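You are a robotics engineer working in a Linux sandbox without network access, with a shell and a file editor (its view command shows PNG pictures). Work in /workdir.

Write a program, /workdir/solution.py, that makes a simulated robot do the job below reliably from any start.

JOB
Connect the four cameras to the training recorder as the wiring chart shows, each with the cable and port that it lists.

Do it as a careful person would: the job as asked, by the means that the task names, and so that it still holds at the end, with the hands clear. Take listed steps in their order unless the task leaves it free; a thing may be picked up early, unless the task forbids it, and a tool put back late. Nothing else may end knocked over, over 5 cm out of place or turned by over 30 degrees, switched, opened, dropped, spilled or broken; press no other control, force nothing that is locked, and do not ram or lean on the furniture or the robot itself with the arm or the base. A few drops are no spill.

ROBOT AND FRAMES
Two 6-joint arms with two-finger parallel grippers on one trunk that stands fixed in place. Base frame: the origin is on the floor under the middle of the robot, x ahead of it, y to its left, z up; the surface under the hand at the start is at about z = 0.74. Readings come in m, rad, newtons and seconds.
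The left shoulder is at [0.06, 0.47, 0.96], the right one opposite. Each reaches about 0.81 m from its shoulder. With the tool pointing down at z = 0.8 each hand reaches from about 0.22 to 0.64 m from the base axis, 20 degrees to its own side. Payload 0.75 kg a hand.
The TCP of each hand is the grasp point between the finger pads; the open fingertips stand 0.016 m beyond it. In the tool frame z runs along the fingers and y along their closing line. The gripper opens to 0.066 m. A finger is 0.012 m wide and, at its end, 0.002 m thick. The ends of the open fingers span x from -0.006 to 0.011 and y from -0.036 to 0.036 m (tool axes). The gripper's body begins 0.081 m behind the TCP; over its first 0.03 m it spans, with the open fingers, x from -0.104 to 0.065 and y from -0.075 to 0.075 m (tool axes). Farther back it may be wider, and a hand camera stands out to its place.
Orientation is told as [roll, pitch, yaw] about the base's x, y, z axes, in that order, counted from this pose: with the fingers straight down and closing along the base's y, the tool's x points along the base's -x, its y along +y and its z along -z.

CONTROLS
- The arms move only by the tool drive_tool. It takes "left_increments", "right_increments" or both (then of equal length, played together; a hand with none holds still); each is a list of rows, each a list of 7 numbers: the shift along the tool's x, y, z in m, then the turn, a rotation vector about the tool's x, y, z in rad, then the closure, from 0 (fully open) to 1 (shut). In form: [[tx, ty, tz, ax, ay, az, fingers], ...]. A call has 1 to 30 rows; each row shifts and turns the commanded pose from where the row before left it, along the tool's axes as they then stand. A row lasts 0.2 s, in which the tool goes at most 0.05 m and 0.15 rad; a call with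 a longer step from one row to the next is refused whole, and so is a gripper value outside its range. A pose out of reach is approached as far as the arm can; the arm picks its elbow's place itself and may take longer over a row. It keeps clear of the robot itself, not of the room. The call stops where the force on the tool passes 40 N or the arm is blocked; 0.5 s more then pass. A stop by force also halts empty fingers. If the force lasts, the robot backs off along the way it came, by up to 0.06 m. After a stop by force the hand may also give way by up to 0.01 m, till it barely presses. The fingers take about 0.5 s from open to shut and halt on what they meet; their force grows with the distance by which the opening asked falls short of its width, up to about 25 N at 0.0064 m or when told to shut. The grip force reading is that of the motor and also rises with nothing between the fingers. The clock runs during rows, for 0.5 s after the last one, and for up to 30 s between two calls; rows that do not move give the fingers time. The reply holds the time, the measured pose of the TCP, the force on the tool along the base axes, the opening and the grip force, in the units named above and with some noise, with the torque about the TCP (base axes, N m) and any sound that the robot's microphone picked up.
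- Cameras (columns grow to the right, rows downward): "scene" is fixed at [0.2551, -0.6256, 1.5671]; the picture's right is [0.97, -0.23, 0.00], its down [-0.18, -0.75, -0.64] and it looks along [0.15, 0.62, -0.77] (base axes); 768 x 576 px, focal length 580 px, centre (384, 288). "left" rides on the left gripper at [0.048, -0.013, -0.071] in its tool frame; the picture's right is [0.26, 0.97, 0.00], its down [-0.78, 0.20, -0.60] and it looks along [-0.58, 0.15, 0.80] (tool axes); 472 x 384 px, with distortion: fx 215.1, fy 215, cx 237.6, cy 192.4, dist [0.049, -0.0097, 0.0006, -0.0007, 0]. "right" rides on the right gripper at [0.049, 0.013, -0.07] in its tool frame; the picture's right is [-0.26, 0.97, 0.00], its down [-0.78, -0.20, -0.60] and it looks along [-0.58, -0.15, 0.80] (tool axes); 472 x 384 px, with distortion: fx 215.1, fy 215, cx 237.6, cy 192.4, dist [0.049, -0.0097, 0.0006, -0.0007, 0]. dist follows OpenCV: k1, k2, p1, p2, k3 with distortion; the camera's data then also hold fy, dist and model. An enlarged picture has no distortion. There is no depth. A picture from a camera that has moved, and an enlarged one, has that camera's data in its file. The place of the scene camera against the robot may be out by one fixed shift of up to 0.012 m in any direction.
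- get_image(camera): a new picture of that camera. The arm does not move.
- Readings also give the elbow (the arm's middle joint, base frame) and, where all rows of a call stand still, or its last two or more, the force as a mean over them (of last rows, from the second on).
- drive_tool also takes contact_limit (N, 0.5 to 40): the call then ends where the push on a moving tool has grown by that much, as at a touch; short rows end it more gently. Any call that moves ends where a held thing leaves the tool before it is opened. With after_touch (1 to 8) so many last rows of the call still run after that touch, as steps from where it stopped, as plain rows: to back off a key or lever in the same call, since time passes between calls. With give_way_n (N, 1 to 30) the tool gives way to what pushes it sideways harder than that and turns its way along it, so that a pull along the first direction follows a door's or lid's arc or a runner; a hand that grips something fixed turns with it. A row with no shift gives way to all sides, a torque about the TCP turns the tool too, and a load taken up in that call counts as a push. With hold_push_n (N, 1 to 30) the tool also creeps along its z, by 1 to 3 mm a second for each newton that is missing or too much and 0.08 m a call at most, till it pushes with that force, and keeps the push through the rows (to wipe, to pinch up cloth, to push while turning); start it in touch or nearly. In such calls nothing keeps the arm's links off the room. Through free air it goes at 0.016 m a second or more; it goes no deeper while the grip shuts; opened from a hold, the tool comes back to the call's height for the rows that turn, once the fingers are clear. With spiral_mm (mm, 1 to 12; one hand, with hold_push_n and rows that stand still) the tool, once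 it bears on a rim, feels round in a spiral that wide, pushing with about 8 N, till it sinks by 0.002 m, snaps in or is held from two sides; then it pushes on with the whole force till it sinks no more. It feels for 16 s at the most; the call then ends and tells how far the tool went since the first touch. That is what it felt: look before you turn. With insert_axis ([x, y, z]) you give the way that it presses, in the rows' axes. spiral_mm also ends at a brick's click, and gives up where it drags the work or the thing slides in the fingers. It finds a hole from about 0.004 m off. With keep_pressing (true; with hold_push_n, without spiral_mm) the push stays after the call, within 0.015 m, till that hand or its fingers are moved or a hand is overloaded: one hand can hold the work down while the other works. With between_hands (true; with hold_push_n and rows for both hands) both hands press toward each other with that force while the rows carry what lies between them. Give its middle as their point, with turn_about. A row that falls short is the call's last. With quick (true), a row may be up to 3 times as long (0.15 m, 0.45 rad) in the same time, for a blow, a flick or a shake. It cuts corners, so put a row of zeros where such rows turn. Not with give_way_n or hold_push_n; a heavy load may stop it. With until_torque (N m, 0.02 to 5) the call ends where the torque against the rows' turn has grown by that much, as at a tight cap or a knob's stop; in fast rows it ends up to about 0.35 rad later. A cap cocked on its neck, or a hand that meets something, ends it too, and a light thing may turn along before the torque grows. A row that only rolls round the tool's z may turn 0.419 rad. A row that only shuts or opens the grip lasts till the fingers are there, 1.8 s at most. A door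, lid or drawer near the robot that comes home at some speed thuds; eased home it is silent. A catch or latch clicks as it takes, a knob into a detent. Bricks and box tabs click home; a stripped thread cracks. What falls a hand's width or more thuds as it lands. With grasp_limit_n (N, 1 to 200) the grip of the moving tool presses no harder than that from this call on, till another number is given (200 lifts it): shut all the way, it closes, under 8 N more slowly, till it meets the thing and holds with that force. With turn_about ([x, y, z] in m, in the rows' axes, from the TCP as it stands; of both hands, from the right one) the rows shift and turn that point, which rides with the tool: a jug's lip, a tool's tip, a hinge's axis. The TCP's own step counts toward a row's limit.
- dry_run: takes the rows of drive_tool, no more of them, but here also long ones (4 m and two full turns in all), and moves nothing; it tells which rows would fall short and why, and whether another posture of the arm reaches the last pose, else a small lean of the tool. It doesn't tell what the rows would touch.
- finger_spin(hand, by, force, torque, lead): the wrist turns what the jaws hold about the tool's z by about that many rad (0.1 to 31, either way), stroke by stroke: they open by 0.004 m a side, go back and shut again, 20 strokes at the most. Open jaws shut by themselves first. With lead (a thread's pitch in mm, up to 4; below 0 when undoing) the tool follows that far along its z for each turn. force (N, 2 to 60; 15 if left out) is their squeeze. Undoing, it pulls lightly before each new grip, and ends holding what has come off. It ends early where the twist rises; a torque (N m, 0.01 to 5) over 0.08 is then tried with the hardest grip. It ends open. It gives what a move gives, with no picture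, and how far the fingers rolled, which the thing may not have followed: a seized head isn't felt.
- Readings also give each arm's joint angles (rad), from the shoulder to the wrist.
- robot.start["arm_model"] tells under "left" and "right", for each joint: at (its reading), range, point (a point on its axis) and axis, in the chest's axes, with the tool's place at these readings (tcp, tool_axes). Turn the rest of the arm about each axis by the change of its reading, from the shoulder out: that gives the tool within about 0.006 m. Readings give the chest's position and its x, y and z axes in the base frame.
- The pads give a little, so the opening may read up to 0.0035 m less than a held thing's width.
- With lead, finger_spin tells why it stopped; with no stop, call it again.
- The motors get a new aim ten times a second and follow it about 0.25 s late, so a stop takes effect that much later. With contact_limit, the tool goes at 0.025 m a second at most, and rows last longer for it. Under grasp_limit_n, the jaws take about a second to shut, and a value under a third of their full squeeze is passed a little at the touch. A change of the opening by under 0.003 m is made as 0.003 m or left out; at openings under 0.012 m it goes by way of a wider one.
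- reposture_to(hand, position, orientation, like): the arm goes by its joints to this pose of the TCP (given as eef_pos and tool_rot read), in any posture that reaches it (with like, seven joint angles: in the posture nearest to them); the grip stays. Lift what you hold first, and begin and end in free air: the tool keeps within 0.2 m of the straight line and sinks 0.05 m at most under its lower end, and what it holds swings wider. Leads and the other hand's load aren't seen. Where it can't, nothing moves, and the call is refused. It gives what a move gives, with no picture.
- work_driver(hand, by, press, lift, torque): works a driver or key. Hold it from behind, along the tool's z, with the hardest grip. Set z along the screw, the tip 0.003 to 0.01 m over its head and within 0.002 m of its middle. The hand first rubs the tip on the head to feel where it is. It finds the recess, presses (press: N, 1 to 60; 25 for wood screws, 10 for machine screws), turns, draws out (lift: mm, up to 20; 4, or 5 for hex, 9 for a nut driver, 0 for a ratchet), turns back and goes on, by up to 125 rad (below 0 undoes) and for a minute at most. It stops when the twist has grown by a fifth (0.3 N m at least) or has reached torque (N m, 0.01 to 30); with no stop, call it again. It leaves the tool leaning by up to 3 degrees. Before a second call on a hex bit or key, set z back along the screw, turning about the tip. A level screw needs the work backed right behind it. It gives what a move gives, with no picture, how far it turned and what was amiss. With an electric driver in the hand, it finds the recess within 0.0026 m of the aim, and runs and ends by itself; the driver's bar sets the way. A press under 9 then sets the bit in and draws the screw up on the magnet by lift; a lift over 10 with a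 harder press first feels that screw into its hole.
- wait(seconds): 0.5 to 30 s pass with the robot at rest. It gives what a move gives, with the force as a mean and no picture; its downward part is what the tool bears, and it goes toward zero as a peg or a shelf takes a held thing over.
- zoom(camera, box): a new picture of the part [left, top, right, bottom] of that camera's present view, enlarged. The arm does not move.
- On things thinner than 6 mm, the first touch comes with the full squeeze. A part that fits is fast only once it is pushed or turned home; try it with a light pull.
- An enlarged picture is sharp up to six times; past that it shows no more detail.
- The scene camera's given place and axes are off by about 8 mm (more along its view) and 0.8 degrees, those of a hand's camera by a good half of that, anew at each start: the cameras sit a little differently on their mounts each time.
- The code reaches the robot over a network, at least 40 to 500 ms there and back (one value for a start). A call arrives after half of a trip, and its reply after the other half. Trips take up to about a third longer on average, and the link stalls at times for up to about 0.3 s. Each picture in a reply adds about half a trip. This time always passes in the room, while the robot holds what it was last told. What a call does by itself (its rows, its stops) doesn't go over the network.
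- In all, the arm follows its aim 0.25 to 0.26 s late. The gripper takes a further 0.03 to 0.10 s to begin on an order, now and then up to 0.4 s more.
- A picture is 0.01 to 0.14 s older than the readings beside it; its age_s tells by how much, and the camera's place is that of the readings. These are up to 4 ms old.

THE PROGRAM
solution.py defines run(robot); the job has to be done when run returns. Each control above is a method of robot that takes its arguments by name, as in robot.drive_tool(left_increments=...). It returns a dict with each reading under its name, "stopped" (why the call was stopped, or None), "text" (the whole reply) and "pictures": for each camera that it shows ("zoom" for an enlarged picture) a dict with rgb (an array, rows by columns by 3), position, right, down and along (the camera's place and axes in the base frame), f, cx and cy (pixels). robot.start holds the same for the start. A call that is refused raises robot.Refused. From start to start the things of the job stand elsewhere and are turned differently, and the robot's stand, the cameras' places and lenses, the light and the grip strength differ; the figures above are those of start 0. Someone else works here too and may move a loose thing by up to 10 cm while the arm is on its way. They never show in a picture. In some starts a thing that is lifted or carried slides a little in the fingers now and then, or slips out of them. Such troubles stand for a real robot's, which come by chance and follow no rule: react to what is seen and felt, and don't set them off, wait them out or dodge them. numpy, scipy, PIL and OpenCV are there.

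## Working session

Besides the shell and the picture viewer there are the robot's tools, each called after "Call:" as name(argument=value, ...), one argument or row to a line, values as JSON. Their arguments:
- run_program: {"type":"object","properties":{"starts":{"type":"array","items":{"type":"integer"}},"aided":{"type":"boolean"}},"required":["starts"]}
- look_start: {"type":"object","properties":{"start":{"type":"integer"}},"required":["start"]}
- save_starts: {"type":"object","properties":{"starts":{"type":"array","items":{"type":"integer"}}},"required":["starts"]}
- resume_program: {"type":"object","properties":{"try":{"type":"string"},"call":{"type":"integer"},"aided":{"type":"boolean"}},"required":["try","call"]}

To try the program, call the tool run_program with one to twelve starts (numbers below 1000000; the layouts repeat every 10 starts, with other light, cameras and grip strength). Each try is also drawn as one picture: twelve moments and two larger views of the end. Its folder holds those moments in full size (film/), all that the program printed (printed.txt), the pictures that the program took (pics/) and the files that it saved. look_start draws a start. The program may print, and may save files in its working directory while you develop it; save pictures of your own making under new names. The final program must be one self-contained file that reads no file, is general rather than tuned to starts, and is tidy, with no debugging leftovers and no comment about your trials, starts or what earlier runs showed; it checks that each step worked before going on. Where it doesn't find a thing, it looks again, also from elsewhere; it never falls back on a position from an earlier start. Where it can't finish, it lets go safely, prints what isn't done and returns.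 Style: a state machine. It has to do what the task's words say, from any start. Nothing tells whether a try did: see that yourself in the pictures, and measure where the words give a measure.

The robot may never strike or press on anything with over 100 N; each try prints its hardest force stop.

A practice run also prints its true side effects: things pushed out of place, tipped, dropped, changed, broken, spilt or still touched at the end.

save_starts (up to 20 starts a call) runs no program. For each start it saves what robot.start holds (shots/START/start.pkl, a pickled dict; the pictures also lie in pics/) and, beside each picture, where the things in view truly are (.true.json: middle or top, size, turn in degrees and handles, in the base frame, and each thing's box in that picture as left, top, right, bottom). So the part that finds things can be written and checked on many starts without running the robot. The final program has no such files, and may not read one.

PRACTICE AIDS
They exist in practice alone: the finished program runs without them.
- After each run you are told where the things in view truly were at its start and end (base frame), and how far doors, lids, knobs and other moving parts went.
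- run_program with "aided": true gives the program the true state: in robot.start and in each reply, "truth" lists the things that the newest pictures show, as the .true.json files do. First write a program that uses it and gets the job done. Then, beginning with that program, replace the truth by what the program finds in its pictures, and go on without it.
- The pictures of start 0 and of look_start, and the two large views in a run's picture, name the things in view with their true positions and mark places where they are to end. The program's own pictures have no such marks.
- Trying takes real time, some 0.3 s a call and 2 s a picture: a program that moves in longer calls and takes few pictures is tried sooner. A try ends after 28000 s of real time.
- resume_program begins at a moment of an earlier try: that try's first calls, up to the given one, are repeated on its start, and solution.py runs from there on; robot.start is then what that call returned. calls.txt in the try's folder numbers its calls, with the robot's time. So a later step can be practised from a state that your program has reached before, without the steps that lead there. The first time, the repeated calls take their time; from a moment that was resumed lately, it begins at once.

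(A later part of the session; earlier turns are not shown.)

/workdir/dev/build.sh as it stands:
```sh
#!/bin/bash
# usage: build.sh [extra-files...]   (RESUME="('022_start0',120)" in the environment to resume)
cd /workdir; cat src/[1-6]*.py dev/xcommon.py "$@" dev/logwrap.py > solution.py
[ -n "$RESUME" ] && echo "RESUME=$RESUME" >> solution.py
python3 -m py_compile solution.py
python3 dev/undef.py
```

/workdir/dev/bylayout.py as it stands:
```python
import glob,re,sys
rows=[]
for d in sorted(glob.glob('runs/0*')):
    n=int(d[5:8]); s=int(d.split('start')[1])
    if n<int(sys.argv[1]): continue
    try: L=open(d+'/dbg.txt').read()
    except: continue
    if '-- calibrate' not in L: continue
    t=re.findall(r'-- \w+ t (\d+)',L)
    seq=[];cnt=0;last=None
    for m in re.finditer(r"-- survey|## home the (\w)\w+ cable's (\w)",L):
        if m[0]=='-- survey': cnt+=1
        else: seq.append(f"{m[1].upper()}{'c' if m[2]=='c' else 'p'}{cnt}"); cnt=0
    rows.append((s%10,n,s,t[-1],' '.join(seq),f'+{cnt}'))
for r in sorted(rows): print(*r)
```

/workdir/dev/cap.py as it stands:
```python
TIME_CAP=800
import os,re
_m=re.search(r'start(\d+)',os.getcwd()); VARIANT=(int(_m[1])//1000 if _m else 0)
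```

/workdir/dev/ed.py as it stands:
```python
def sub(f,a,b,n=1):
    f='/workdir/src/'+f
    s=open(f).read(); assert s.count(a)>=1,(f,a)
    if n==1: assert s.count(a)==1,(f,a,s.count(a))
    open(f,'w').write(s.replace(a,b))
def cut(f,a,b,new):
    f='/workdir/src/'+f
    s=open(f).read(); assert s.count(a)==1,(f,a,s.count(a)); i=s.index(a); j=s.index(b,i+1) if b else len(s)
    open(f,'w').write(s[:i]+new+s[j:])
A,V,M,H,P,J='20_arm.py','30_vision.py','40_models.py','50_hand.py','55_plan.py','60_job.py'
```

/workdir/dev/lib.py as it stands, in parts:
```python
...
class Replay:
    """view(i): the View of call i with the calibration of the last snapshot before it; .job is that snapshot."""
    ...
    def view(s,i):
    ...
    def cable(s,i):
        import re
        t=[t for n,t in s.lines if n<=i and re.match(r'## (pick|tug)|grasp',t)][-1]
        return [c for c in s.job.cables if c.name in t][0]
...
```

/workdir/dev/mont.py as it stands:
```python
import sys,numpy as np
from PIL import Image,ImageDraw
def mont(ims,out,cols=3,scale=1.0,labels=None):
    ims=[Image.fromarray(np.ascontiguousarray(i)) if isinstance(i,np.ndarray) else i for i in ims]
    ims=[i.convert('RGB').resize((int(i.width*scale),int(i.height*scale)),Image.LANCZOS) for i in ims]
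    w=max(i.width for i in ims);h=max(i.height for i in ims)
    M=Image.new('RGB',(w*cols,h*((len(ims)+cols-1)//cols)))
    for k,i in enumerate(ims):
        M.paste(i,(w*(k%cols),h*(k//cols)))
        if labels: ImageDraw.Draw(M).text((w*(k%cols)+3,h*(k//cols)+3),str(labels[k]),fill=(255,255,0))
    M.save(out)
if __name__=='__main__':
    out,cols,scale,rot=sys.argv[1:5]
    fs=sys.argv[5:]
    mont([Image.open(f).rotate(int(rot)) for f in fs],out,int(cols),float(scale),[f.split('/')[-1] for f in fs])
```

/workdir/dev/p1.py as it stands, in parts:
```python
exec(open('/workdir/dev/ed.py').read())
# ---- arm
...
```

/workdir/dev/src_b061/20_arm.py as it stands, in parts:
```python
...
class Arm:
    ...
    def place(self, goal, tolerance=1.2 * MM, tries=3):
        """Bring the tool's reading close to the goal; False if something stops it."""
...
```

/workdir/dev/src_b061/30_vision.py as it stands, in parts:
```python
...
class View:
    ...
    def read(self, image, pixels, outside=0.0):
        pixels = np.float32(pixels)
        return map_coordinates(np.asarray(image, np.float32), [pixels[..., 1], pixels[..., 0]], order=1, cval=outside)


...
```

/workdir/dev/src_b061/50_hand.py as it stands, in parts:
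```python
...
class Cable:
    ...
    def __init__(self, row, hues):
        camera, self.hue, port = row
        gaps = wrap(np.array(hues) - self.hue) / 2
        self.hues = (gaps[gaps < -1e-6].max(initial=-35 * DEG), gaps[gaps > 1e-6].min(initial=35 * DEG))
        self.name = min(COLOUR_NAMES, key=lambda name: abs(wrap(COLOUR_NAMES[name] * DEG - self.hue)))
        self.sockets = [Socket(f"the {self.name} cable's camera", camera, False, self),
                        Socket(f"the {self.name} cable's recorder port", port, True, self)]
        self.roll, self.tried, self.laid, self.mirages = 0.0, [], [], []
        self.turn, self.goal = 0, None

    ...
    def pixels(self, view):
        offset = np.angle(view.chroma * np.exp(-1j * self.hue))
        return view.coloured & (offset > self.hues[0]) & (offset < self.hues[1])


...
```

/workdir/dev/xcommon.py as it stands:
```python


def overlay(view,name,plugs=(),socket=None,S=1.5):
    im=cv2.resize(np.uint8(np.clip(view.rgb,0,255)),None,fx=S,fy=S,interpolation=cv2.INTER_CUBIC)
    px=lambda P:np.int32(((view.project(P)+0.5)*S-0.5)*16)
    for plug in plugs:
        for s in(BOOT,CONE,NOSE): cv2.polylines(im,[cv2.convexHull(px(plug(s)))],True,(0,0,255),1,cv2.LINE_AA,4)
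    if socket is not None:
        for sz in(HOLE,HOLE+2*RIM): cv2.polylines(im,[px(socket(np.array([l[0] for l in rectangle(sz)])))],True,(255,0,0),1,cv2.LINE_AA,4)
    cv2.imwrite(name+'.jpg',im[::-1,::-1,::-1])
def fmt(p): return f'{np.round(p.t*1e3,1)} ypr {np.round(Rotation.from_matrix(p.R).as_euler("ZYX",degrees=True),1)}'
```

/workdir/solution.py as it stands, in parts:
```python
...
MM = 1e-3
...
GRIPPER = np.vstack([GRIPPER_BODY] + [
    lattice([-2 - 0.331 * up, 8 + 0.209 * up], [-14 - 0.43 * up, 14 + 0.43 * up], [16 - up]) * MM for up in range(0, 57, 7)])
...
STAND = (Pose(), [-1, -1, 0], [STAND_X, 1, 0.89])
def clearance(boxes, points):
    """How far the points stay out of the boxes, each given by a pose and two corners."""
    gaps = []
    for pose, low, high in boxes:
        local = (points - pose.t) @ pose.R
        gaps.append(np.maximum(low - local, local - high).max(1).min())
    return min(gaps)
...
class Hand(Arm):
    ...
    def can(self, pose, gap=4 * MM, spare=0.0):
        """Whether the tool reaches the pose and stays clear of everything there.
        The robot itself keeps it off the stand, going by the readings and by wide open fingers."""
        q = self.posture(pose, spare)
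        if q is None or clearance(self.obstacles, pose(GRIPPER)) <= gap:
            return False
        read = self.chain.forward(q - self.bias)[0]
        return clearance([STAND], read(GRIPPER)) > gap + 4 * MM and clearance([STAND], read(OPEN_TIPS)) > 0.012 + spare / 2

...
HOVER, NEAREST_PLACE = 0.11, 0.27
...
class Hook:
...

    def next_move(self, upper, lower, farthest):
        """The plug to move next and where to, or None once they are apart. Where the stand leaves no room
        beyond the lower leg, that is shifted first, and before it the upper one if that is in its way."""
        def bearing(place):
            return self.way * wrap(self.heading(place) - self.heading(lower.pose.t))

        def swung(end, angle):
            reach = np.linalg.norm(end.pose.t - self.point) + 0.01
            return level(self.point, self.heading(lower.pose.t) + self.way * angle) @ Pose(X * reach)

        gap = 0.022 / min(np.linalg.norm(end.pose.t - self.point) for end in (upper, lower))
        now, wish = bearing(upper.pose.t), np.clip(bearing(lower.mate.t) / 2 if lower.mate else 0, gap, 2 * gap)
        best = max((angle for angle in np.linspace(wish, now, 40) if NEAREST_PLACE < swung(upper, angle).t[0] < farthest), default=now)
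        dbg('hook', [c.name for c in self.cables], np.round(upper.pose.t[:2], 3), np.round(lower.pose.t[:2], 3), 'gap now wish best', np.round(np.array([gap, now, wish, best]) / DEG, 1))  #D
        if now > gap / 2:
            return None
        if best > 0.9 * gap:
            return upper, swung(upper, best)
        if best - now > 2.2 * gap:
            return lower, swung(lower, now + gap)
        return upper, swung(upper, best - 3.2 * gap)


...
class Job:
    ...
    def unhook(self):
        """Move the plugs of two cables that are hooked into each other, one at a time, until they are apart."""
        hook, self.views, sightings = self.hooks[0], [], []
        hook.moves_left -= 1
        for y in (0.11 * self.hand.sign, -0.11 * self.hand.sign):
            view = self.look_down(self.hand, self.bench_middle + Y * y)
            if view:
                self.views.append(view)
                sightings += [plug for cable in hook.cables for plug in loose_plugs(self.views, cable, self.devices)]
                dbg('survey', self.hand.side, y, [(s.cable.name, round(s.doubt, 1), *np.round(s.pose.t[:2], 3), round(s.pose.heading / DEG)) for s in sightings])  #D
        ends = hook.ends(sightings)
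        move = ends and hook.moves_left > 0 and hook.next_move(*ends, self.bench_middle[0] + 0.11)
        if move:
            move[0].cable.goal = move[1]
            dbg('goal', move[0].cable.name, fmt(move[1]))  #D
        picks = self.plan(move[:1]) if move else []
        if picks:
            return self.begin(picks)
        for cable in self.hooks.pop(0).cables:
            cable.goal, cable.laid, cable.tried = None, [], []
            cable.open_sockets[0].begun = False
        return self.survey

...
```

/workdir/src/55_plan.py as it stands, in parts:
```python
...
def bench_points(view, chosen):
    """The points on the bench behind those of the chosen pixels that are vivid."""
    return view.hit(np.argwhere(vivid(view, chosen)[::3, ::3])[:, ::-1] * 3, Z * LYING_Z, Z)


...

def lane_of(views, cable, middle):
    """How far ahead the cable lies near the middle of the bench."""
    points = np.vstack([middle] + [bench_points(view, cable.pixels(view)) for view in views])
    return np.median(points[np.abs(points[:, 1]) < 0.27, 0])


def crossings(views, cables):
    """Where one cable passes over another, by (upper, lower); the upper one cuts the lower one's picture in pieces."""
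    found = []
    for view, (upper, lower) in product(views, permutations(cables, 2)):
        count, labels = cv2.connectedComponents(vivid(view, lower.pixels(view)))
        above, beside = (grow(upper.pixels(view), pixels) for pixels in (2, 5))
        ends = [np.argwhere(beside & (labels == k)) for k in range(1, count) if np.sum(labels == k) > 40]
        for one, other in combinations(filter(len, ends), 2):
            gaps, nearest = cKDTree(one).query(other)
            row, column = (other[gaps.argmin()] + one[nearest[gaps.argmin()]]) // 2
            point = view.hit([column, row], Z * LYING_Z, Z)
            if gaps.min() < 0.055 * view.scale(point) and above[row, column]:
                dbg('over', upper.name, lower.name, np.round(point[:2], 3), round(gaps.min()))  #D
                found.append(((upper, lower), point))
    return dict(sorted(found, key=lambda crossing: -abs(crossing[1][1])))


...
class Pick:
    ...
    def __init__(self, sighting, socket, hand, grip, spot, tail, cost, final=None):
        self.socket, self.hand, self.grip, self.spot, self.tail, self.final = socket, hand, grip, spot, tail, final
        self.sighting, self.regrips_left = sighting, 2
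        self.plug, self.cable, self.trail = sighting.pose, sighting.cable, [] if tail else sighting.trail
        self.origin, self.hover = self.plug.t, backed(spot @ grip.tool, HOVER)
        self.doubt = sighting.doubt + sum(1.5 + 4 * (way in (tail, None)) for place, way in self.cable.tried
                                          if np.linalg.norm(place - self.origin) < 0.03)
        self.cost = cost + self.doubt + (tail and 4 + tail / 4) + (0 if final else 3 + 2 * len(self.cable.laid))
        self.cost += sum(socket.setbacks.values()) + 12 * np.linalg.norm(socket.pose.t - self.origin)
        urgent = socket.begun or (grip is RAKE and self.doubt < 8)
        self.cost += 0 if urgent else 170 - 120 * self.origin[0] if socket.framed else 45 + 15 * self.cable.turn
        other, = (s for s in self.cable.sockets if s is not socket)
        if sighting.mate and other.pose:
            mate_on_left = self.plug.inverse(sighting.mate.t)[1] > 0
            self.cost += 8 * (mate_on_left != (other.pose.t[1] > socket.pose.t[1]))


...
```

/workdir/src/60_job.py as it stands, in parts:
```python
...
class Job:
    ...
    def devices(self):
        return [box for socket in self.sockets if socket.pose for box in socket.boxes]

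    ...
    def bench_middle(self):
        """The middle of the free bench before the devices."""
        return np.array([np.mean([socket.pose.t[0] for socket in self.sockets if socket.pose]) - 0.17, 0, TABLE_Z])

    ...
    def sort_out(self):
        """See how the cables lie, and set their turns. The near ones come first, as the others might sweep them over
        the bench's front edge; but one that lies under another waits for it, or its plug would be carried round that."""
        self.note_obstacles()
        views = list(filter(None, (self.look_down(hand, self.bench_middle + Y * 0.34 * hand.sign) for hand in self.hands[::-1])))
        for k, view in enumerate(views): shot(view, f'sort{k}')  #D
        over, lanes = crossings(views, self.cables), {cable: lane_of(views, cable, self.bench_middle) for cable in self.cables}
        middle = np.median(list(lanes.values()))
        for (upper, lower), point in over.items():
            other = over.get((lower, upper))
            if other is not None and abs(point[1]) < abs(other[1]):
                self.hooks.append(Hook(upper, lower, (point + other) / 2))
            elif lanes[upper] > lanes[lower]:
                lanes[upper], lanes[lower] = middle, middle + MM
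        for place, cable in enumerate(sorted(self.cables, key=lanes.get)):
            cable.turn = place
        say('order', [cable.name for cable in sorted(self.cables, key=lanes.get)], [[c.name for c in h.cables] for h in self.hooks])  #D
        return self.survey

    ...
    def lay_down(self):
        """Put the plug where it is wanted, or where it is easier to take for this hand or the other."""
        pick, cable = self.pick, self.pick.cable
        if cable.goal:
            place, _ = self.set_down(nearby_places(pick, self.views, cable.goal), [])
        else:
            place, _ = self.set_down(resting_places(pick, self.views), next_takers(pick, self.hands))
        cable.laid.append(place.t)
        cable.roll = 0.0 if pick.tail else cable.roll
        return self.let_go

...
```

```bash
cd /workdir; cat > dev/cr3.py <<'EOF'
exec(open('/workdir/dev/lib.py').read())
for d in sorted(glob.glob('/workdir/runs/060*')+glob.glob('/workdir/runs/061*')+glob.glob('/workdir/runs/059*'),key=lambda d:d[-1]):
    R=Replay(d.split('/')[-1]); n=[n for n,t in R.lines if t.startswith('## order')]
    if not n: continue
    z=[i+1 for i,e in enumerate(R.log) if e[0]=='zoom']
    vs=[R.view(i) for i in [i for i in z if i<=n[0]][-2:]]
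    fx=R.job.bench_middle[0]+.17; out=[]
    for c in R.job.cables:
        p=np.vstack([bench_points(v,c.pixels(v)) for v in vs]); q=p[(p[:,0]>fx+.03)&(np.abs(p[:,1])<.45)&(p[:,0]<fx+.15)]
        out.append((c.name[0],len(q),np.round(np.median(q,0)[:2],2).tolist() if len(q) else ''))
    print(d[-3:],round(fx,2),[o for o in out if o[1]])
EOF
python3 dev/cr3.py
```

```text
200 0.47 []
180 0.46 []
211 0.46 []
201 0.46 []
221 0.46 []
231 0.46 []
181 0.46 []
202 0.47 []
182 0.47 []
203 0.47 [('o', 5, [0.59, 0.21])]
233 0.47 [('o', 3, [0.6, 0.21])]
223 0.47 []
193 0.47 [('o', 3, [0.56, 0.23])]
183 0.47 []
204 0.47 [('o', 72, [0.54, 0.22])]
214 0.47 [('o', 68, [0.53, 0.22])]
224 0.47 [('o', 74, [0.54, 0.22])]
184 0.47 [('o', 72, [0.54, 0.22])]
205 0.52 []
185 0.52 [('o', 1, [0.55, 0.41])]
206 0.52 []
186 0.52 []
207 0.46 [('o', 2, [0.56, 0.21])]
187 0.47 [('o', 2, [0.56, 0.24])]
208 0.48 [('o', 3, [0.57, 0.22])]
188 0.48 [('o', 5, [0.58, 0.19])]
209 0.47 [('o', 2, [0.58, 0.24])]
219 0.48 [('o', 1, [0.59, 0.24])]
229 0.48 [('o', 1, [0.58, 0.24])]
239 0.47 []
199 0.47 []
189 0.48 [('o', 1, [0.58, 0.24])]
```

```bash
cd /workdir; cat > /tmp/e.py <<'EOF'
exec(open('/workdir/dev/ed.py').read())
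sub(H,"self.turn, self.goal = 0, None","self.turn, self.astray, self.goal = 0, False, None")
cut(P,"def lane_of(views, cable, middle):","def crossings(",'''def lane_of(views, cable, middle):
    """How far ahead the cable lies near the middle of the bench."""
    points = np.vstack([middle] + [bench_points(view, cable.pixels(view)) for view in views])
    return np.median(points[np.abs(points[:, 1]) < 0.27, 0])


def among_devices(views, cable, middle):
    """Whether a part of the cable lies between or on the devices."""
    return sum(np.all(np.abs(bench_points(view, cable.pixels(view)) - middle - X * 0.26) < [0.06, 0.45, 1], axis=1).sum()
               for view in views) > 30


''')
sub(P,"""        self.cost += 0 if urgent else 170 - 120 * self.origin[0] if socket.framed else 45 + 15 * self.cable.turn
""","""        turn = 0.3 if self.cable.astray else self.cable.turn
        self.cost += 0 if urgent else 170 - 120 * self.origin[0] if socket.framed else 45 + 15 * turn
""".replace("turn = 0.3","place = 0.3").replace("15 * turn","15 * place"))
sub(J,"""        the bench's front edge; but one that lies under another waits for it, or its plug would be carried round that.\"\"\"""","""        the bench's front edge; but one that lies under another waits for it, or its plug would be carried round that.
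        One that lies among the devices is drawn out early, before there are plugs for it to catch on.\"\"\"""")
sub(J,"""            cable.turn = place
""","""            cable.turn, cable.astray = place, among_devices(views, cable, self.bench_middle)
""")
sub(J,"""        cable.laid.append(place.t)
""","""        if cable.astray:
            cable.astray = pick.socket.begun = False
        cable.laid.append(place.t)
""")
EOF
python3 /tmp/e.py; grep -hE "^\[[0-9]+\] (hook|goal|## lay)" runs/061_start231/dbg.txt | head -22 | cut -c1-170; echo; grep -hE "^\[[0-9]+\] (hook)" runs/061_start22[139]/dbg.txt runs/061_start233/dbg.txt | cut -c1-170
```

```text
[68] hook ['green', 'purple'] [0.282 0.015] [ 0.231 -0.129] gap now wish best [  7.  -18.7   7.  -16.8]
[68] goal green [394.5  10.7 745.5] ypr [72.5  0.   0. ]
[83] ## lay down  [394.5  10.7 745.5] ypr [72.5  0.   0. ] mend 0
[93] hook ['green', 'purple'] [0.391 0.013] [ 0.231 -0.118] gap now wish best [  6.6 -37.    6.6 -15.8]
[93] goal purple [333.2 -99.3 745.5] ypr [79.8  0.   0. ]
[106] ## lay down  [303.2 -99.3 745.5] ypr [79.8  0.   0. ] mend 0
[116] hook ['green', 'purple'] [0.394 0.017] [ 0.299 -0.098] gap now wish best [  6.3 -16.7  12.6   4.3]
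[116] goal purple [336.7 -91.3 745.5] ypr [79.2  0.   0. ]
[129] ## lay down  [306.7 -91.3 745.5] ypr [79.2  0.   0. ] mend 0
[139] hook ['green', 'purple'] [0.393 0.021] [ 0.301 -0.091] gap now wish best [  6.1 -15.7  12.2   5.1]
[139] goal purple [337.4 -85.1 745.5] ypr [79.4  0.   0. ]
[151] ## lay down  [307.4 -85.1 745.5] ypr [79.4  0.   0. ] mend 0
[161] hook ['green', 'purple'] [0.396 0.028] [ 0.304 -0.084] gap now wish best [  5.9 -15.2  11.8   5.6]
[161] goal green [273.7  51.4 745.5] ypr [93.9  0.   0. ]
[174] ## lay down  [273.7  51.4 745.5] ypr [93.9  0.   0. ] mend 0
[282] ## lay down  [410.  -80.  745.5] ypr [-60.   0.   0.] mend 0
[347] ## lay down  [290.6  58.7 745.5] ypr [79.3  0.   0. ] mend 0
[361] ## lay down  [292.4  69.8 745.5] ypr [84.8  0.   0. ] mend -1
[450] ## lay down  [410.  140.  745.5] ypr [45.  0.  0.] mend 0

[72] hook ['green', 'purple'] [0.284 0.015] [ 0.232 -0.13 ] gap now wish best [  6.9 -18.8   6.9 -16.8]
[95] hook ['green', 'purple'] [0.397 0.013] [ 0.233 -0.118] gap now wish best [  6.5 -37.4   6.5 -16. ]
[117] hook ['green', 'purple'] [0.396 0.015] [ 0.304 -0.101] gap now wish best [  6.4 -15.8  12.8   6.2]
[140] hook ['green', 'purple'] [0.27  0.039] [ 0.297 -0.097] gap now wish best [ 6.3  4.4 12.5  4.4]
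[66] hook ['orange', 'red'] [0.4   0.097] [0.273 0.036] gap now wish best [  4.7 -28.4   4.7   0.5]
[89] hook ['orange', 'red'] [0.401 0.096] [0.393 0.05 ] gap now wish best [ 4.7 -5.2  9.4  9.4]
[111] hook ['orange', 'red'] [0.339 0.061] [0.394 0.051] gap now wish best [4.5 9.7 9.  9.7]
[115] hook ['purple', 'green'] [ 0.242 -0.07 ] [ 0.364 -0.02 ] gap now wish best [  5.2 -24.8   5.2   5.2]
[139] hook ['purple', 'green'] [ 0.397 -0.09 ] [ 0.365 -0.019] gap now wish best [ 5.  11.9  5.  11.9]
[86] hook ['orange', 'red'] [0.39  0.099] [0.232 0.144] gap now wish best [  5.2 -31.3   5.2  -8.8]
[110] hook ['orange', 'red'] [0.39  0.096] [0.343 0.146] gap now wish best [ 5.  -5.2 10.  10. ]
[132] hook ['orange', 'red'] [0.313 0.061] [0.342 0.146] gap now wish best [5.  9.9 5.  9.9]
[66] hook ['orange', 'red'] [0.398 0.096] [0.271 0.038] gap now wish best [  4.7 -28.3   4.7  -0.4]
[90] hook ['orange', 'red'] [0.4   0.096] [0.39  0.053] gap now wish best [ 4.7 -5.5  9.5  9.5]
[112] hook ['orange', 'red'] [0.334 0.064] [0.389 0.053] gap now wish best [4.6 9.9 9.2 9.9]
[116] hook ['purple', 'green'] [ 0.241 -0.068] [ 0.363 -0.02 ] gap now wish best [  5.2 -25.    5.2   5.2]
[140] hook ['purple', 'green'] [ 0.397 -0.088] [ 0.364 -0.017] gap now wish best [ 5.  11.9  5.  11.9]
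```

```bash
cd /workdir; cat > /tmp/e.py <<'EOF'
exec(open('/workdir/dev/ed.py').read())
sub(P,"if NEAREST_PLACE < swung(upper, angle).t[0] < farthest), default=now)","if -0.015 < swung(upper, angle).t[0] - NEAREST_PLACE < room), default=now)")
sub(P,"def next_move(self, upper, lower, farthest):","def next_move(self, upper, lower, room):")
sub(J,"hook.next_move(*ends, self.bench_middle[0] + 0.11)","hook.next_move(*ends, self.bench_middle[0] + 0.11 - NEAREST_PLACE)")
sub(P,"if best > 0.9 * gap:","if best > 0.8 * gap:")
sub(H,"clearance([STAND], read(GRIPPER)) > gap + 4 * MM","clearance([STAND], read(GRIPPER)) > gap + 6 * MM")
# keep the plain form
sub(P,"if -0.015 < swung(upper, angle).t[0] - NEAREST_PLACE < room), default=now)","if NEAREST_PLACE - 0.015 < swung(upper, angle).t[0] < farthest), default=now)")
sub(P,"def next_move(self, upper, lower, room):","def next_move(self, upper, lower, farthest):")
sub(J,"hook.next_move(*ends, self.bench_middle[0] + 0.11 - NEAREST_PLACE)","hook.next_move(*ends, self.bench_middle[0] + 0.11)")
EOF
python3 /tmp/e.py; sed -i 's/TIME_CAP=800/TIME_CAP=1500/' dev/cap.py; dev/build.sh dev/cap.py; grep -c RESUME= solution.py; cat dev/brief.py | head -40
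```

```text
0
import sys,glob,re
for d in sorted(glob.glob(f'/workdir/runs/{sys.argv[1]}*')):
    lo=int(sys.argv[2]) if len(sys.argv)>2 else 0; hi=int(sys.argv[3]) if len(sys.argv)>3 else 1e9
    print('==',d.split('/')[-1]); cur=''; 
    for l in open(d+'/dbg.txt'):
        if not l.startswith('['): continue
        n=int(l[1:l.index(']')]); t=l[l.index(']')+1:].strip()
        if not lo<=n<=hi: continue
        t=re.sub(r"the (\w)\w+ cable's (?:recorder )?(\w)\w+",lambda m:m.group(1).upper()+m.group(2),t); t=re.sub(r'\s+',' ',t).replace('[ ','[').replace(', ',',').replace('0.','.').replace('left','L').replace('right','R').replace('direct','d').replace('relay0','r')
        if t.startswith('## pick') or t.startswith('## tug'):
            t=re.sub(r'\[[^\]]*\] ypr \[(\S+) [^\]]*\]',r'\1',t); t=re.sub(r' \S+$','',t)
            if cur: print(cur)
            cur=f'{n} '+t[3:].replace('pick ','')
        elif t.startswith('## lay'): cur+=' >'+re.sub(r'## lay down\s*(back)?\s*\[(\S+) (\S+) \S+\s*\] ypr \[(\S+) .*',r'\1(\2\3\4)',t)
        elif t.startswith('## home'): cur+=' HOME'
        elif t.startswith('## let go'): pass
        elif t.startswith('## regrip'): cur+=' RG'
        elif t.startswith('##'): cur+=' '+t[3:]
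        elif t.startswith('[stopped'): cur+=' !stop'
        elif 'out of reach' in t: cur+=' !short'
        elif t.startswith('no route'): cur+=' !route'
        elif t.startswith('-- grasp'): cur+=' g'
        elif t.startswith('-- lift'): cur+=' l'
        elif t.startswith('-- enter'): cur+=' e'
        elif t.startswith('-- inspect'): cur+=' INSPECT'
        elif t.startswith('tug width'): cur+=' w'+t.split()[2]
    print(re.sub(r'( !route)+',' !route',cur))
```

Call:
run_program(
  starts=[249,259,269,279,234,244,254,264,243,253,241,251],
)

```text
start 249: the program ran to its end; ended at 1254 s after 692 calls; force stops 6, the hardest at 40 N; side effects: none; picture: runs/065_start249/film.png
truly, at the start (base frame, m): red network cable middle [0.222, 0.334, 0.744]; red plug middle [0.227, 0.155, 0.745], turned 173.0 degrees; green network cable middle [0.388, -0.323, 0.743]; green plug middle [0.375, -0.149, 0.745], turned 12.0 degrees; green plug middle [0.422, -0.139, 0.745], turned 12.0 degrees; orange network cable middle [0.32, 0.281, 0.744]; orange plug middle [0.38, 0.107, 0.745], turned -156.0 degrees; orange plug middle [0.422, 0.128, 0.745], turned -152.0 degrees; purple network cable middle [0.282, -0.201, 0.743]; purple plug middle [0.291, -0.017, 0.745], turned -10.0 degrees; purple plug middle [0.338, -0.026, 0.745], turned -10.0 degrees
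truly, at the end (base frame, m): red network cable middle [0.304, 0.19, 0.754]; red plug middle [0.457, -0.008, 0.772], turned -90.0 degrees; red plug middle [0.457, 0.38, 0.772], turned -89.0 degrees; green network cable middle [0.285, 0.168, 0.751]; green plug middle [0.457, 0.245, 0.772], turned -89.0 degrees; green plug middle [0.456, 0.064, 0.772], turned -88.0 degrees; orange network cable middle [0.279, -0.126, 0.754]; orange plug middle [0.457, -0.225, 0.772], turned -91.0 degrees; orange plug middle [0.457, -0.044, 0.772], turned -89.0 degrees; purple network cable middle [0.304, -0.168, 0.752]; purple plug middle [0.457, 0.028, 0.772], turned -89.0 degrees; purple plug middle [0.457, -0.36, 0.772], turned -91.0 degrees

start 259: the program ran to its end; ended at 1178 s after 811 calls; force stops 3, the hardest at 48 N; side effects: none; picture: runs/065_start259/film.png
truly, at the start (base frame, m): red network cable middle [0.222, 0.334, 0.744]; red plug middle [0.227, 0.155, 0.745], turned 173.0 degrees; green network cable middle [0.388, -0.323, 0.743]; green plug middle [0.375, -0.149, 0.745], turned 12.0 degrees; green plug middle [0.422, -0.139, 0.745], turned 12.0 degrees; orange network cable middle [0.32, 0.281, 0.744]; orange plug middle [0.38, 0.107, 0.745], turned -156.0 degrees; orange plug middle [0.422, 0.128, 0.745], turned -152.0 degrees; purple network cable middle [0.282, -0.201, 0.743]; purple plug middle [0.291, -0.017, 0.745], turned -10.0 degrees; purple plug middle [0.338, -0.026, 0.745], turned -10.0 degrees
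truly, at the end (base frame, m): red network cable middle [0.35, 0.183, 0.763]; red plug middle [0.457, -0.008, 0.772], turned 90.0 degrees; red plug middle [0.457, 0.38, 0.772], turned -89.0 degrees; green network cable middle [0.28, 0.169, 0.751]; green plug middle [0.457, 0.245, 0.772], turned -88.0 degrees; green plug middle [0.457, 0.064, 0.772], turned -90.0 degrees; orange network cable middle [0.288, -0.095, 0.754]; orange plug middle [0.457, -0.225, 0.772], turned -91.0 degrees; orange plug middle [0.457, -0.044, 0.772], turned -89.0 degrees; purple network cable middle [0.304, -0.167, 0.751]; purple plug middle [0.457, 0.028, 0.772], turned -90.0 degrees; purple plug middle [0.457, -0.36, 0.772], turned -90.0 degrees; teal t-shirt middle [0.321, -0.736, 0.786], its own corners (two of the hem, then the upper outer ends) [[0.364, -0.638, 0.742], [0.345, -0.67, 0.741], [0.281, -0.64, 0.771], [0.296, -0.64, 0.744]], the middle of its top edge [0.3, -0.795, 0.819], 12% lying open

start 269: the program ran to its end; ended at 912 s after 627 calls; force stops 1, the hardest at 40 N; side effects: none; picture: runs/065_start269/film.png
truly, at the start (base frame, m): red network cable middle [0.222, 0.334, 0.744]; red plug middle [0.184, 0.15, 0.745], turned 177.0 degrees; red plug middle [0.227, 0.155, 0.745], turned 173.0 degrees; green network cable middle [0.388, -0.323, 0.743]; green plug middle [0.375, -0.149, 0.745], turned 12.0 degrees; green plug middle [0.422, -0.139, 0.745], turned 12.0 degrees; orange network cable middle [0.32, 0.281, 0.744]; orange plug middle [0.38, 0.107, 0.745], turned -156.0 degrees; orange plug middle [0.422, 0.128, 0.745], turned -152.0 degrees; purple network cable middle [0.282, -0.201, 0.743]; purple plug middle [0.291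, -0.017, 0.745], turned -10.0 degrees; purple plug middle [0.338, -0.026, 0.745], turned -10.0 degrees
truly, at the end (base frame, m): red network cable middle [0.303, 0.189, 0.755]; red plug middle [0.457, -0.008, 0.772], turned -90.0 degrees; red plug middle [0.457, 0.38, 0.772], turned -90.0 degrees; green network cable middle [0.281, 0.173, 0.754]; green plug middle [0.457, 0.245, 0.772], turned -88.0 degrees; green plug middle [0.456, 0.064, 0.772], turned -89.0 degrees; orange network cable middle [0.279, -0.131, 0.753]; orange plug middle [0.457, -0.225, 0.772], turned -91.0 degrees; orange plug middle [0.457, -0.044, 0.772], turned -90.0 degrees; purple network cable middle [0.304, -0.167, 0.751]; purple plug middle [0.457, 0.028, 0.772], turned -90.0 degrees; purple plug middle [0.457, -0.36, 0.772], turned -91.0 degrees; teal t-shirt middle [0.321, -0.736, 0.786], its own corners (two of the hem, then the upper outer ends) [[0.364, -0.638, 0.742], [0.345, -0.67, 0.741], [0.281, -0.64, 0.771], [0.296, -0.64, 0.744]], the middle of its top edge [0.3, -0.795, 0.819], 12% lying open

start 279: the program ran to its end; ended at 907 s after 565 calls; force stops 2, the hardest at 40 N; side effects: none; picture: runs/065_start279/film.png
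truly, at the start (base frame, m): red network cable middle [0.222, 0.334, 0.744]; red plug middle [0.184, 0.15, 0.745], turned 177.0 degrees; red plug middle [0.227, 0.156, 0.745], turned 173.0 degrees; green network cable middle [0.388, -0.323, 0.743]; green plug middle [0.375, -0.149, 0.745], turned 12.0 degrees; green plug middle [0.422, -0.139, 0.745], turned 12.0 degrees; orange network cable middle [0.32, 0.281, 0.744]; orange plug middle [0.38, 0.107, 0.745], turned -156.0 degrees; orange plug middle [0.422, 0.128, 0.745], turned -152.0 degrees; purple network cable middle [0.282, -0.201, 0.743]; purple plug middle [0.291, -0.017, 0.745], turned -10.0 degrees; purple plug middle [0.338, -0.026, 0.745], turned -10.0 degrees
truly, at the end (base frame, m): red network cable middle [0.304, 0.186, 0.753]; red plug middle [0.457, 0.38, 0.772], turned -90.0 degrees; green network cable middle [0.305, 0.104, 0.763]; green plug middle [0.457, 0.245, 0.772], turned -89.0 degrees; green plug middle [0.457, 0.064, 0.772], turned -88.0 degrees; orange network cable middle [0.279, -0.132, 0.752]; orange plug middle [0.457, -0.225, 0.772], turned -90.0 degrees; orange plug middle [0.457, -0.044, 0.772], turned -88.0 degrees; purple network cable middle [0.304, -0.168, 0.752]; purple plug middle [0.457, 0.028, 0.772], turned -89.0 degrees; purple plug middle [0.457, -0.36, 0.772], turned -91.0 degrees; teal t-shirt middle [0.321, -0.736, 0.786], its own corners (two of the hem, then the upper outer ends) [[0.364, -0.638, 0.742], [0.346, -0.67, 0.741], [0.281, -0.639, 0.771], [0.296, -0.64, 0.744]], the middle of its top edge [0.3, -0.795, 0.819], 12% lying open

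start 234: the program ran to its end; ended at 908 s after 622 calls; force stops 0; side effects: none; picture: runs/065_start234/film.png
truly, at the start (base frame, m): red network cable middle [0.334, 0.234, 0.743]; red plug middle [0.247, 0.072, 0.745], turned 160.0 degrees; red plug middle [0.292, 0.055, 0.745], turned 160.0 degrees; green network cable middle [0.375, -0.237, 0.744]; green plug middle [0.406, -0.057, 0.745], turned -16.0 degrees; green plug middle [0.454, -0.069, 0.745], turned -18.0 degrees; orange network cable middle [0.483, 0.288, 0.805]; orange plug middle [0.391, 0.163, 0.746], turned 162.0 degrees; orange plug middle [0.436, 0.148, 0.746], turned 161.0 degrees; purple network cable middle [0.281, -0.269, 0.744]; purple plug middle [0.239, -0.085, 0.745], turned 7.0 degrees; purple plug middle [0.283, -0.091, 0.745], turned 5.0 degrees
truly, at the end (base frame, m): red network cable middle [0.304, 0.236, 0.754]; red plug middle [0.457, 0.43, 0.772], turned -89.0 degrees; green network cable middle [0.303, 0.148, 0.753]; green plug middle [0.457, 0.294, 0.772], turned -88.0 degrees; green plug middle [0.457, 0.114, 0.772], turned -90.0 degrees; orange network cable middle [0.346, 0.023, 0.759]; orange plug middle [0.457, -0.174, 0.772], turned -92.0 degrees; orange plug middle [0.457, 0.006, 0.772], turned -91.0 degrees; purple network cable middle [0.303, -0.117, 0.754]; purple plug middle [0.457, 0.078, 0.772], turned -90.0 degrees; purple plug middle [0.457, -0.31, 0.772], turned -90.0 degrees; teal t-shirt middle [0.321, -0.686, 0.786], its own corners (two of the hem, then the upper outer ends) [[0.364, -0.588, 0.742], [0.345, -0.62, 0.741], [0.281, -0.59, 0.771], [0.296, -0.59, 0.744]], the middle of its top edge [0.3, -0.745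, 0.819], 12% lying open

start 244: the program ran to its end; ended at 1109 s after 670 calls; force stops 0; side effects: none; picture: runs/065_start244/film.png
truly, at the start (base frame, m): red network cable middle [0.333, 0.235, 0.743]; red plug middle [0.247, 0.072, 0.745], turned 160.0 degrees; red plug middle [0.292, 0.055, 0.745], turned 160.0 degrees; green network cable middle [0.375, -0.237, 0.744]; green plug middle [0.406, -0.057, 0.745], turned -16.0 degrees; green plug middle [0.454, -0.069, 0.745], turned -18.0 degrees; orange network cable middle [0.483, 0.288, 0.805]; orange plug middle [0.391, 0.163, 0.746], turned 162.0 degrees; orange plug middle [0.436, 0.148, 0.746], turned 161.0 degrees; purple network cable middle [0.281, -0.269, 0.744]; purple plug middle [0.239, -0.085, 0.745], turned 7.0 degrees; purple plug middle [0.283, -0.091, 0.745], turned 5.0 degrees
truly, at the end (base frame, m): red network cable middle [0.304, 0.236, 0.754]; red plug middle [0.457, 0.042, 0.772], turned -90.0 degrees; red plug middle [0.457, 0.43, 0.772], turned -89.0 degrees; green network cable middle [0.304, 0.146, 0.752]; green plug middle [0.457, 0.295, 0.772], turned -88.0 degrees; green plug middle [0.457, 0.114, 0.772], turned -89.0 degrees; orange network cable middle [0.348, 0.025, 0.756]; orange plug middle [0.457, -0.174, 0.772], turned -92.0 degrees; orange plug middle [0.456, 0.007, 0.772], turned -92.0 degrees; purple network cable middle [0.303, -0.117, 0.753]; purple plug middle [0.457, 0.078, 0.772], turned -89.0 degrees; purple plug middle [0.457, -0.31, 0.772], turned -90.0 degrees; teal t-shirt middle [0.321, -0.686, 0.786], its own corners (two of the hem, then the upper outer ends) [[0.364, -0.588, 0.742], [0.346, -0.62, 0.741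], [0.281, -0.589, 0.771], [0.296, -0.59, 0.744]], the middle of its top edge [0.3, -0.745, 0.819], 12% lying open

start 254: the program ran to its end; ended at 1175 s after 644 calls; force stops 2, the hardest at 40 N; side effects: none; picture: runs/065_start254/film.png
truly, at the start (base frame, m): red network cable middle [0.334, 0.234, 0.743]; red plug middle [0.247, 0.072, 0.745], turned 160.0 degrees; red plug middle [0.292, 0.055, 0.745], turned 160.0 degrees; green network cable middle [0.375, -0.237, 0.744]; green plug middle [0.406, -0.057, 0.745], turned -16.0 degrees; green plug middle [0.454, -0.069, 0.745], turned -18.0 degrees; orange network cable middle [0.483, 0.288, 0.805]; orange plug middle [0.391, 0.163, 0.746], turned 162.0 degrees; orange plug middle [0.436, 0.148, 0.746], turned 161.0 degrees; purple network cable middle [0.281, -0.269, 0.744]; purple plug middle [0.239, -0.085, 0.745], turned 7.0 degrees; purple plug middle [0.283, -0.091, 0.745], turned 5.0 degrees
truly, at the end (base frame, m): red network cable middle [0.304, 0.236, 0.753]; red plug middle [0.457, 0.042, 0.772], turned -90.0 degrees; red plug middle [0.457, 0.43, 0.772], turned -89.0 degrees; green network cable middle [0.303, 0.167, 0.752]; green plug middle [0.457, 0.294, 0.772], turned -88.0 degrees; green plug middle [0.457, 0.114, 0.772], turned -89.0 degrees; orange network cable middle [0.359, 0.03, 0.757]; orange plug middle [0.457, -0.174, 0.772], turned -92.0 degrees; orange plug middle [0.457, 0.006, 0.772], turned -91.0 degrees; purple network cable middle [0.303, -0.117, 0.753]; purple plug middle [0.457, 0.078, 0.772], turned -90.0 degrees; purple plug middle [0.457, -0.31, 0.772], turned -90.0 degrees; teal t-shirt middle [0.321, -0.686, 0.786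], its own corners (two of the hem, then the upper outer ends) [[0.364, -0.588, 0.742], [0.345, -0.62, 0.741], [0.281, -0.59, 0.771], [0.296, -0.59, 0.744]], the middle of its top edge [0.3, -0.745, 0.819], 12% lying open

start 264: the program ran to its end; ended at 1562 s after 975 calls; force stops 1, the hardest at 40 N; side effects: none; picture: runs/065_start264/film.png
truly, at the start (base frame, m): red network cable middle [0.333, 0.235, 0.743]; red plug middle [0.247, 0.072, 0.745], turned 160.0 degrees; red plug middle [0.292, 0.055, 0.745], turned 160.0 degrees; green network cable middle [0.375, -0.237, 0.744]; green plug middle [0.406, -0.057, 0.745], turned -16.0 degrees; green plug middle [0.454, -0.069, 0.745], turned -18.0 degrees; orange network cable middle [0.483, 0.288, 0.805]; orange plug middle [0.391, 0.163, 0.746], turned 162.0 degrees; orange plug middle [0.436, 0.148, 0.746], turned 161.0 degrees; purple network cable middle [0.281, -0.269, 0.744]; purple plug middle [0.239, -0.085, 0.745], turned 7.0 degrees; purple plug middle [0.283, -0.091, 0.745], turned 5.0 degrees
truly, at the end (base frame, m): red network cable middle [0.305, 0.235, 0.753]; red plug middle [0.457, 0.042, 0.772], turned -91.0 degrees; red plug middle [0.457, 0.43, 0.772], turned -89.0 degrees; green network cable middle [0.304, 0.17, 0.753]; green plug middle [0.457, 0.114, 0.772], turned -88.0 degrees; green plug middle [0.457, 0.295, 0.772], turned -89.0 degrees; orange network cable middle [0.307, -0.014, 0.754]; orange plug middle [0.457, -0.174, 0.772], turned -91.0 degrees; orange plug middle [0.457, 0.006, 0.772], turned -90.0 degrees; purple network cable middle [0.303, -0.117, 0.754]; purple plug middle [0.457, 0.078, 0.772], turned -90.0 degrees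; purple plug middle [0.457, -0.309, 0.772], turned -91.0 degrees; teal t-shirt middle [0.321, -0.686, 0.786], its own corners (two of the hem, then the upper outer ends) [[0.364, -0.588, 0.742], [0.346, -0.62, 0.741], [0.281, -0.589, 0.771], [0.296, -0.59, 0.744]], the middle of its top edge [0.3, -0.745, 0.819], 12% lying open

start 243: the program ran to its end; ended at 1175 s after 724 calls; force stops 0; side effects: none; picture: runs/065_start243/film.png
truly, at the start (base frame, m): red network cable middle [0.259, 0.229, 0.744]; red plug middle [0.221, 0.048, 0.745], turned 176.0 degrees; red plug middle [0.269, 0.046, 0.745], turned 177.0 degrees; green network cable middle [0.324, -0.207, 0.744]; green plug middle [0.359, -0.03, 0.745], turned -15.0 degrees; green plug middle [0.395, -0.035, 0.745], turned -19.0 degrees; orange network cable middle [0.335, 0.279, 0.744]; orange plug middle [0.394, 0.105, 0.745], turned -156.0 degrees; orange plug middle [0.437, 0.125, 0.745], turned -153.0 degrees; purple network cable middle [0.236, -0.256, 0.744]; purple plug middle [0.196, -0.071, 0.745], turned 8.0 degrees; purple plug middle [0.241, -0.078, 0.745], turned 7.0 degrees
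truly, at the end (base frame, m): red network cable middle [0.305, 0.185, 0.75]; red plug middle [0.457, -0.008, 0.772], turned -91.0 degrees; red plug middle [0.457, 0.38, 0.772], turned -89.0 degrees; green network cable middle [0.375, 0.093, 0.762]; green plug middle [0.457, 0.245, 0.772], turned -88.0 degrees; green plug middle [0.457, 0.064, 0.772], turned -90.0 degrees; orange network cable middle [0.285, -0.097, 0.754]; orange plug middle [0.457, -0.224, 0.772], turned -92.0 degrees; orange plug middle [0.456, -0.043, 0.772], turned -92.0 degrees; purple network cable middle [0.303, -0.165, 0.754]; purple plug middle [0.457, 0.028, 0.772], turned -91.0 degrees; purple plug middle [0.457, -0.36, 0.772], turned -90.0 degrees

start 253: the program ran to its end; ended at 965 s after 618 calls; force stops 1, the hardest at 40 N; side effects: none; picture: runs/065_start253/film.png
truly, at the start (base frame, m): red network cable middle [0.259, 0.229, 0.744]; red plug middle [0.221, 0.047, 0.745], turned 176.0 degrees; red plug middle [0.269, 0.046, 0.745], turned 177.0 degrees; green network cable middle [0.324, -0.207, 0.744]; green plug middle [0.359, -0.03, 0.745], turned -15.0 degrees; green plug middle [0.395, -0.035, 0.745], turned -19.0 degrees; orange network cable middle [0.335, 0.279, 0.744]; orange plug middle [0.394, 0.105, 0.745], turned -156.0 degrees; orange plug middle [0.437, 0.125, 0.745], turned -153.0 degrees; purple network cable middle [0.236, -0.256, 0.744]; purple plug middle [0.196, -0.071, 0.745], turned 8.0 degrees; purple plug middle [0.241, -0.078, 0.745], turned 7.0 degrees
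truly, at the end (base frame, m): red network cable middle [0.305, 0.186, 0.752]; red plug middle [0.457, -0.008, 0.772], turned -91.0 degrees; red plug middle [0.457, 0.38, 0.772], turned -89.0 degrees; green network cable middle [0.279, 0.166, 0.754]; green plug middle [0.457, 0.245, 0.772], turned -89.0 degrees; green plug middle [0.456, 0.064, 0.772], turned -90.0 degrees; orange network cable middle [0.279, -0.122, 0.753]; orange plug middle [0.457, -0.225, 0.772], turned -91.0 degrees; orange plug middle [0.457, -0.044, 0.772], turned -90.0 degrees; purple network cable middle [0.304, -0.167, 0.751]; purple plug middle [0.456, 0.028, 0.772], turned -90.0 degrees; purple plug middle [0.457, -0.36, 0.772], turned -90.0 degrees

start 241: the program ran to its end; ended at 1509 s after 987 calls; force stops 2, the hardest at 40 N; side effects: none; picture: runs/065_start241/film.png
truly, at the start (base frame, m): red network cable middle [0.252, 0.33, 0.743]; red plug middle [0.213, 0.151, 0.745], turned 175.0 degrees; red plug middle [0.26, 0.146, 0.745], turned 175.0 degrees; green network cable middle [0.324, -0.177, 0.744]; green plug middle [0.292, 0.003, 0.745], turned 5.0 degrees; green plug middle [0.34, 0.008, 0.745], turned 2.0 degrees; orange network cable middle [0.307, 0.268, 0.743]; orange plug middle [0.305, 0.084, 0.745], turned -146.0 degrees; orange plug middle [0.345, 0.11, 0.745], turned -146.0 degrees; purple network cable middle [0.266, -0.307, 0.744]; purple plug middle [0.208, -0.122, 0.745], turned 12.0 degrees; purple plug middle [0.242, -0.141, 0.745], turned 23.0 degrees
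truly, at the end (base frame, m): red network cable middle [0.304, 0.186, 0.751]; red plug middle [0.457, -0.008, 0.772], turned -90.0 degrees; red plug middle [0.456, 0.38, 0.772], turned -89.0 degrees; green network cable middle [0.423, 0.226, 0.772]; green plug middle [0.457, 0.064, 0.772], turned -90.0 degrees; green plug middle [0.457, 0.245, 0.772], turned -89.0 degrees; orange network cable middle [0.284, -0.104, 0.751]; orange plug middle [0.457, -0.225, 0.772], turned -91.0 degrees; orange plug middle [0.457, -0.044, 0.772], turned -90.0 degrees; purple network cable middle [0.303, -0.167, 0.754]; purple plug middle [0.457, 0.028, 0.772], turned -90.0 degrees; purple plug middle [0.457, -0.36, 0.772], turned -90.0 degrees

start 251: the program ran to its end; ended at 1040 s after 635 calls; force stops 1, the hardest at 40 N; side effects: none; picture: runs/065_start251/film.png
truly, at the start (base frame, m): red network cable middle [0.252, 0.33, 0.743]; red plug middle [0.213, 0.15, 0.745], turned 175.0 degrees; red plug middle [0.26, 0.146, 0.745], turned 175.0 degrees; green network cable middle [0.324, -0.177, 0.744]; green plug middle [0.292, 0.003, 0.745], turned 5.0 degrees; green plug middle [0.34, 0.008, 0.745], turned 2.0 degrees; orange network cable middle [0.307, 0.268, 0.743]; orange plug middle [0.305, 0.084, 0.745], turned -146.0 degrees; orange plug middle [0.345, 0.11, 0.745], turned -146.0 degrees; purple network cable middle [0.266, -0.307, 0.744]; purple plug middle [0.208, -0.122, 0.745], turned 12.0 degrees; purple plug middle [0.242, -0.141, 0.745], turned 23.0 degrees
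truly, at the end (base frame, m): red network cable middle [0.304, 0.186, 0.753]; red plug middle [0.457, -0.008, 0.772], turned -90.0 degrees; red plug middle [0.457, 0.38, 0.772], turned -89.0 degrees; green network cable middle [0.318, 0.105, 0.752]; green plug middle [0.457, 0.064, 0.772], turned -92.0 degrees; green plug middle [0.457, 0.244, 0.772], turned -88.0 degrees; orange network cable middle [0.293, -0.081, 0.752]; orange plug middle [0.457, -0.225, 0.772], turned -90.0 degrees; orange plug middle [0.457, -0.044, 0.772], turned -90.0 degrees; purple network cable middle [0.303, -0.167, 0.754]; purple plug middle [0.457, 0.028, 0.772], turned -90.0 degrees; purple plug middle [0.457, -0.36, 0.772], turned -90.0 degrees; teal t-shirt middle [0.321, -0.736, 0.786], its own corners (two of the hem, then the upper outer ends) [[0.364, -0.638, 0.742], [0.345, -0.67, 0.741], [0.281, -0.64, 0.771], [0.296, -0.64, 0.744]], the middle of its top edge [0.3, -0.795, 0.819], 12% lying open
```

```bash
cd /workdir; cp -r src dev/src_b065; sed -i "s/t.startswith('## pick') or t.startswith('## tug')/t.startswith(('## pick','## tug','## rake'))/" dev/brief.py; python3 dev/bylayout.py 65; grep -c "## rake" runs/065*/dbg.txt | tr '\n' ' '; cat runs/065*/printed.txt; ls runs/065_start279/film; python3 - <<'EOF'
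import cv2,glob,numpy as np
ims=[]
for s in (279,234):
    fs=sorted(glob.glob(f'/workdir/runs/065_start{s}/v/*inspect*'))
    print(len(fs))
    ims+= [cv2.resize(cv2.imread(f),None,fx=.45,fy=.45) for f in fs[:5]]
    while len(ims)%5: ims.append(ims[0]*0)
cv2.imwrite('/tmp/m.png',np.vstack([np.hstack(ims[k:k+5]) for k in range(0,len(ims),5)]))
EOF
```

```text
1 65 241 1504 Pc5 Rc1 Oc2 Gc2 Op1 Gp16 Rp1 Pp4 +1
1 65 251 1035 Pc5 Rc1 Oc2 Gc3 Gp1 Op1 Rp1 Pp4 +1
3 65 243 1171 Rc6 Gc1 Pc1 Oc2 Op1 Rp1 Gp6 Pp3 +1
3 65 253 961 Rc6 Gc1 Pc1 Oc2 Op1 Pp2 Rp2 Gp2 +1
4 65 234 904 Rc4 Gc3 Pc1 Oc4 Op1 Gp2 Rp1 Pp2 +1
4 65 244 1104 Rc4 Gc4 Pc1 Oc3 Op1 Gp3 Rp1 Pp3 +1
4 65 254 1170 Rc4 Gc4 Pc1 Oc3 Gp1 Op1 Rp1 Pp2 +1
4 65 264 1557 Rc4 Gc20 Pc1 Oc2 Op2 Rp1 Pp6 Gp2 +1
9 65 249 1248 Rc4 Pc3 Oc2 Gc3 Gp1 Op3 Pp2 Rp2 +1
9 65 259 1174 Rc4 Pc3 Oc2 Gc2 Op1 Gp3 Pp2 Rp5 +1
9 65 269 908 Rc4 Pc2 Oc2 Gc2 Gp2 Op2 Pp2 Rp1 +1
9 65 279 903 Rc4 Pc3 Oc2 Gc2 Gp1 Op1 Pp2 Rp1 +1
runs/065_start234/dbg.txt:0 runs/065_start241/dbg.txt:2 runs/065_start243/dbg.txt:0 runs/065_start244/dbg.txt:0 runs/065_start249/dbg.txt:3 runs/065_start251/dbg.txt:1 runs/065_start253/dbg.txt:1 runs/065_start254/dbg.txt:0 runs/065_start259/dbg.txt:2 runs/065_start264/dbg.txt:0 runs/065_start269/dbg.txt:1 runs/065_start279/dbg.txt:2 00_0s.png
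01_45s.png
02_72s.png
03_117s.png
04_168s.png
05_212s.png
06_302s.png
07_376s.png
08_526s.png
09_722s.png
10_803s.png
11_907s.png
6
6
```

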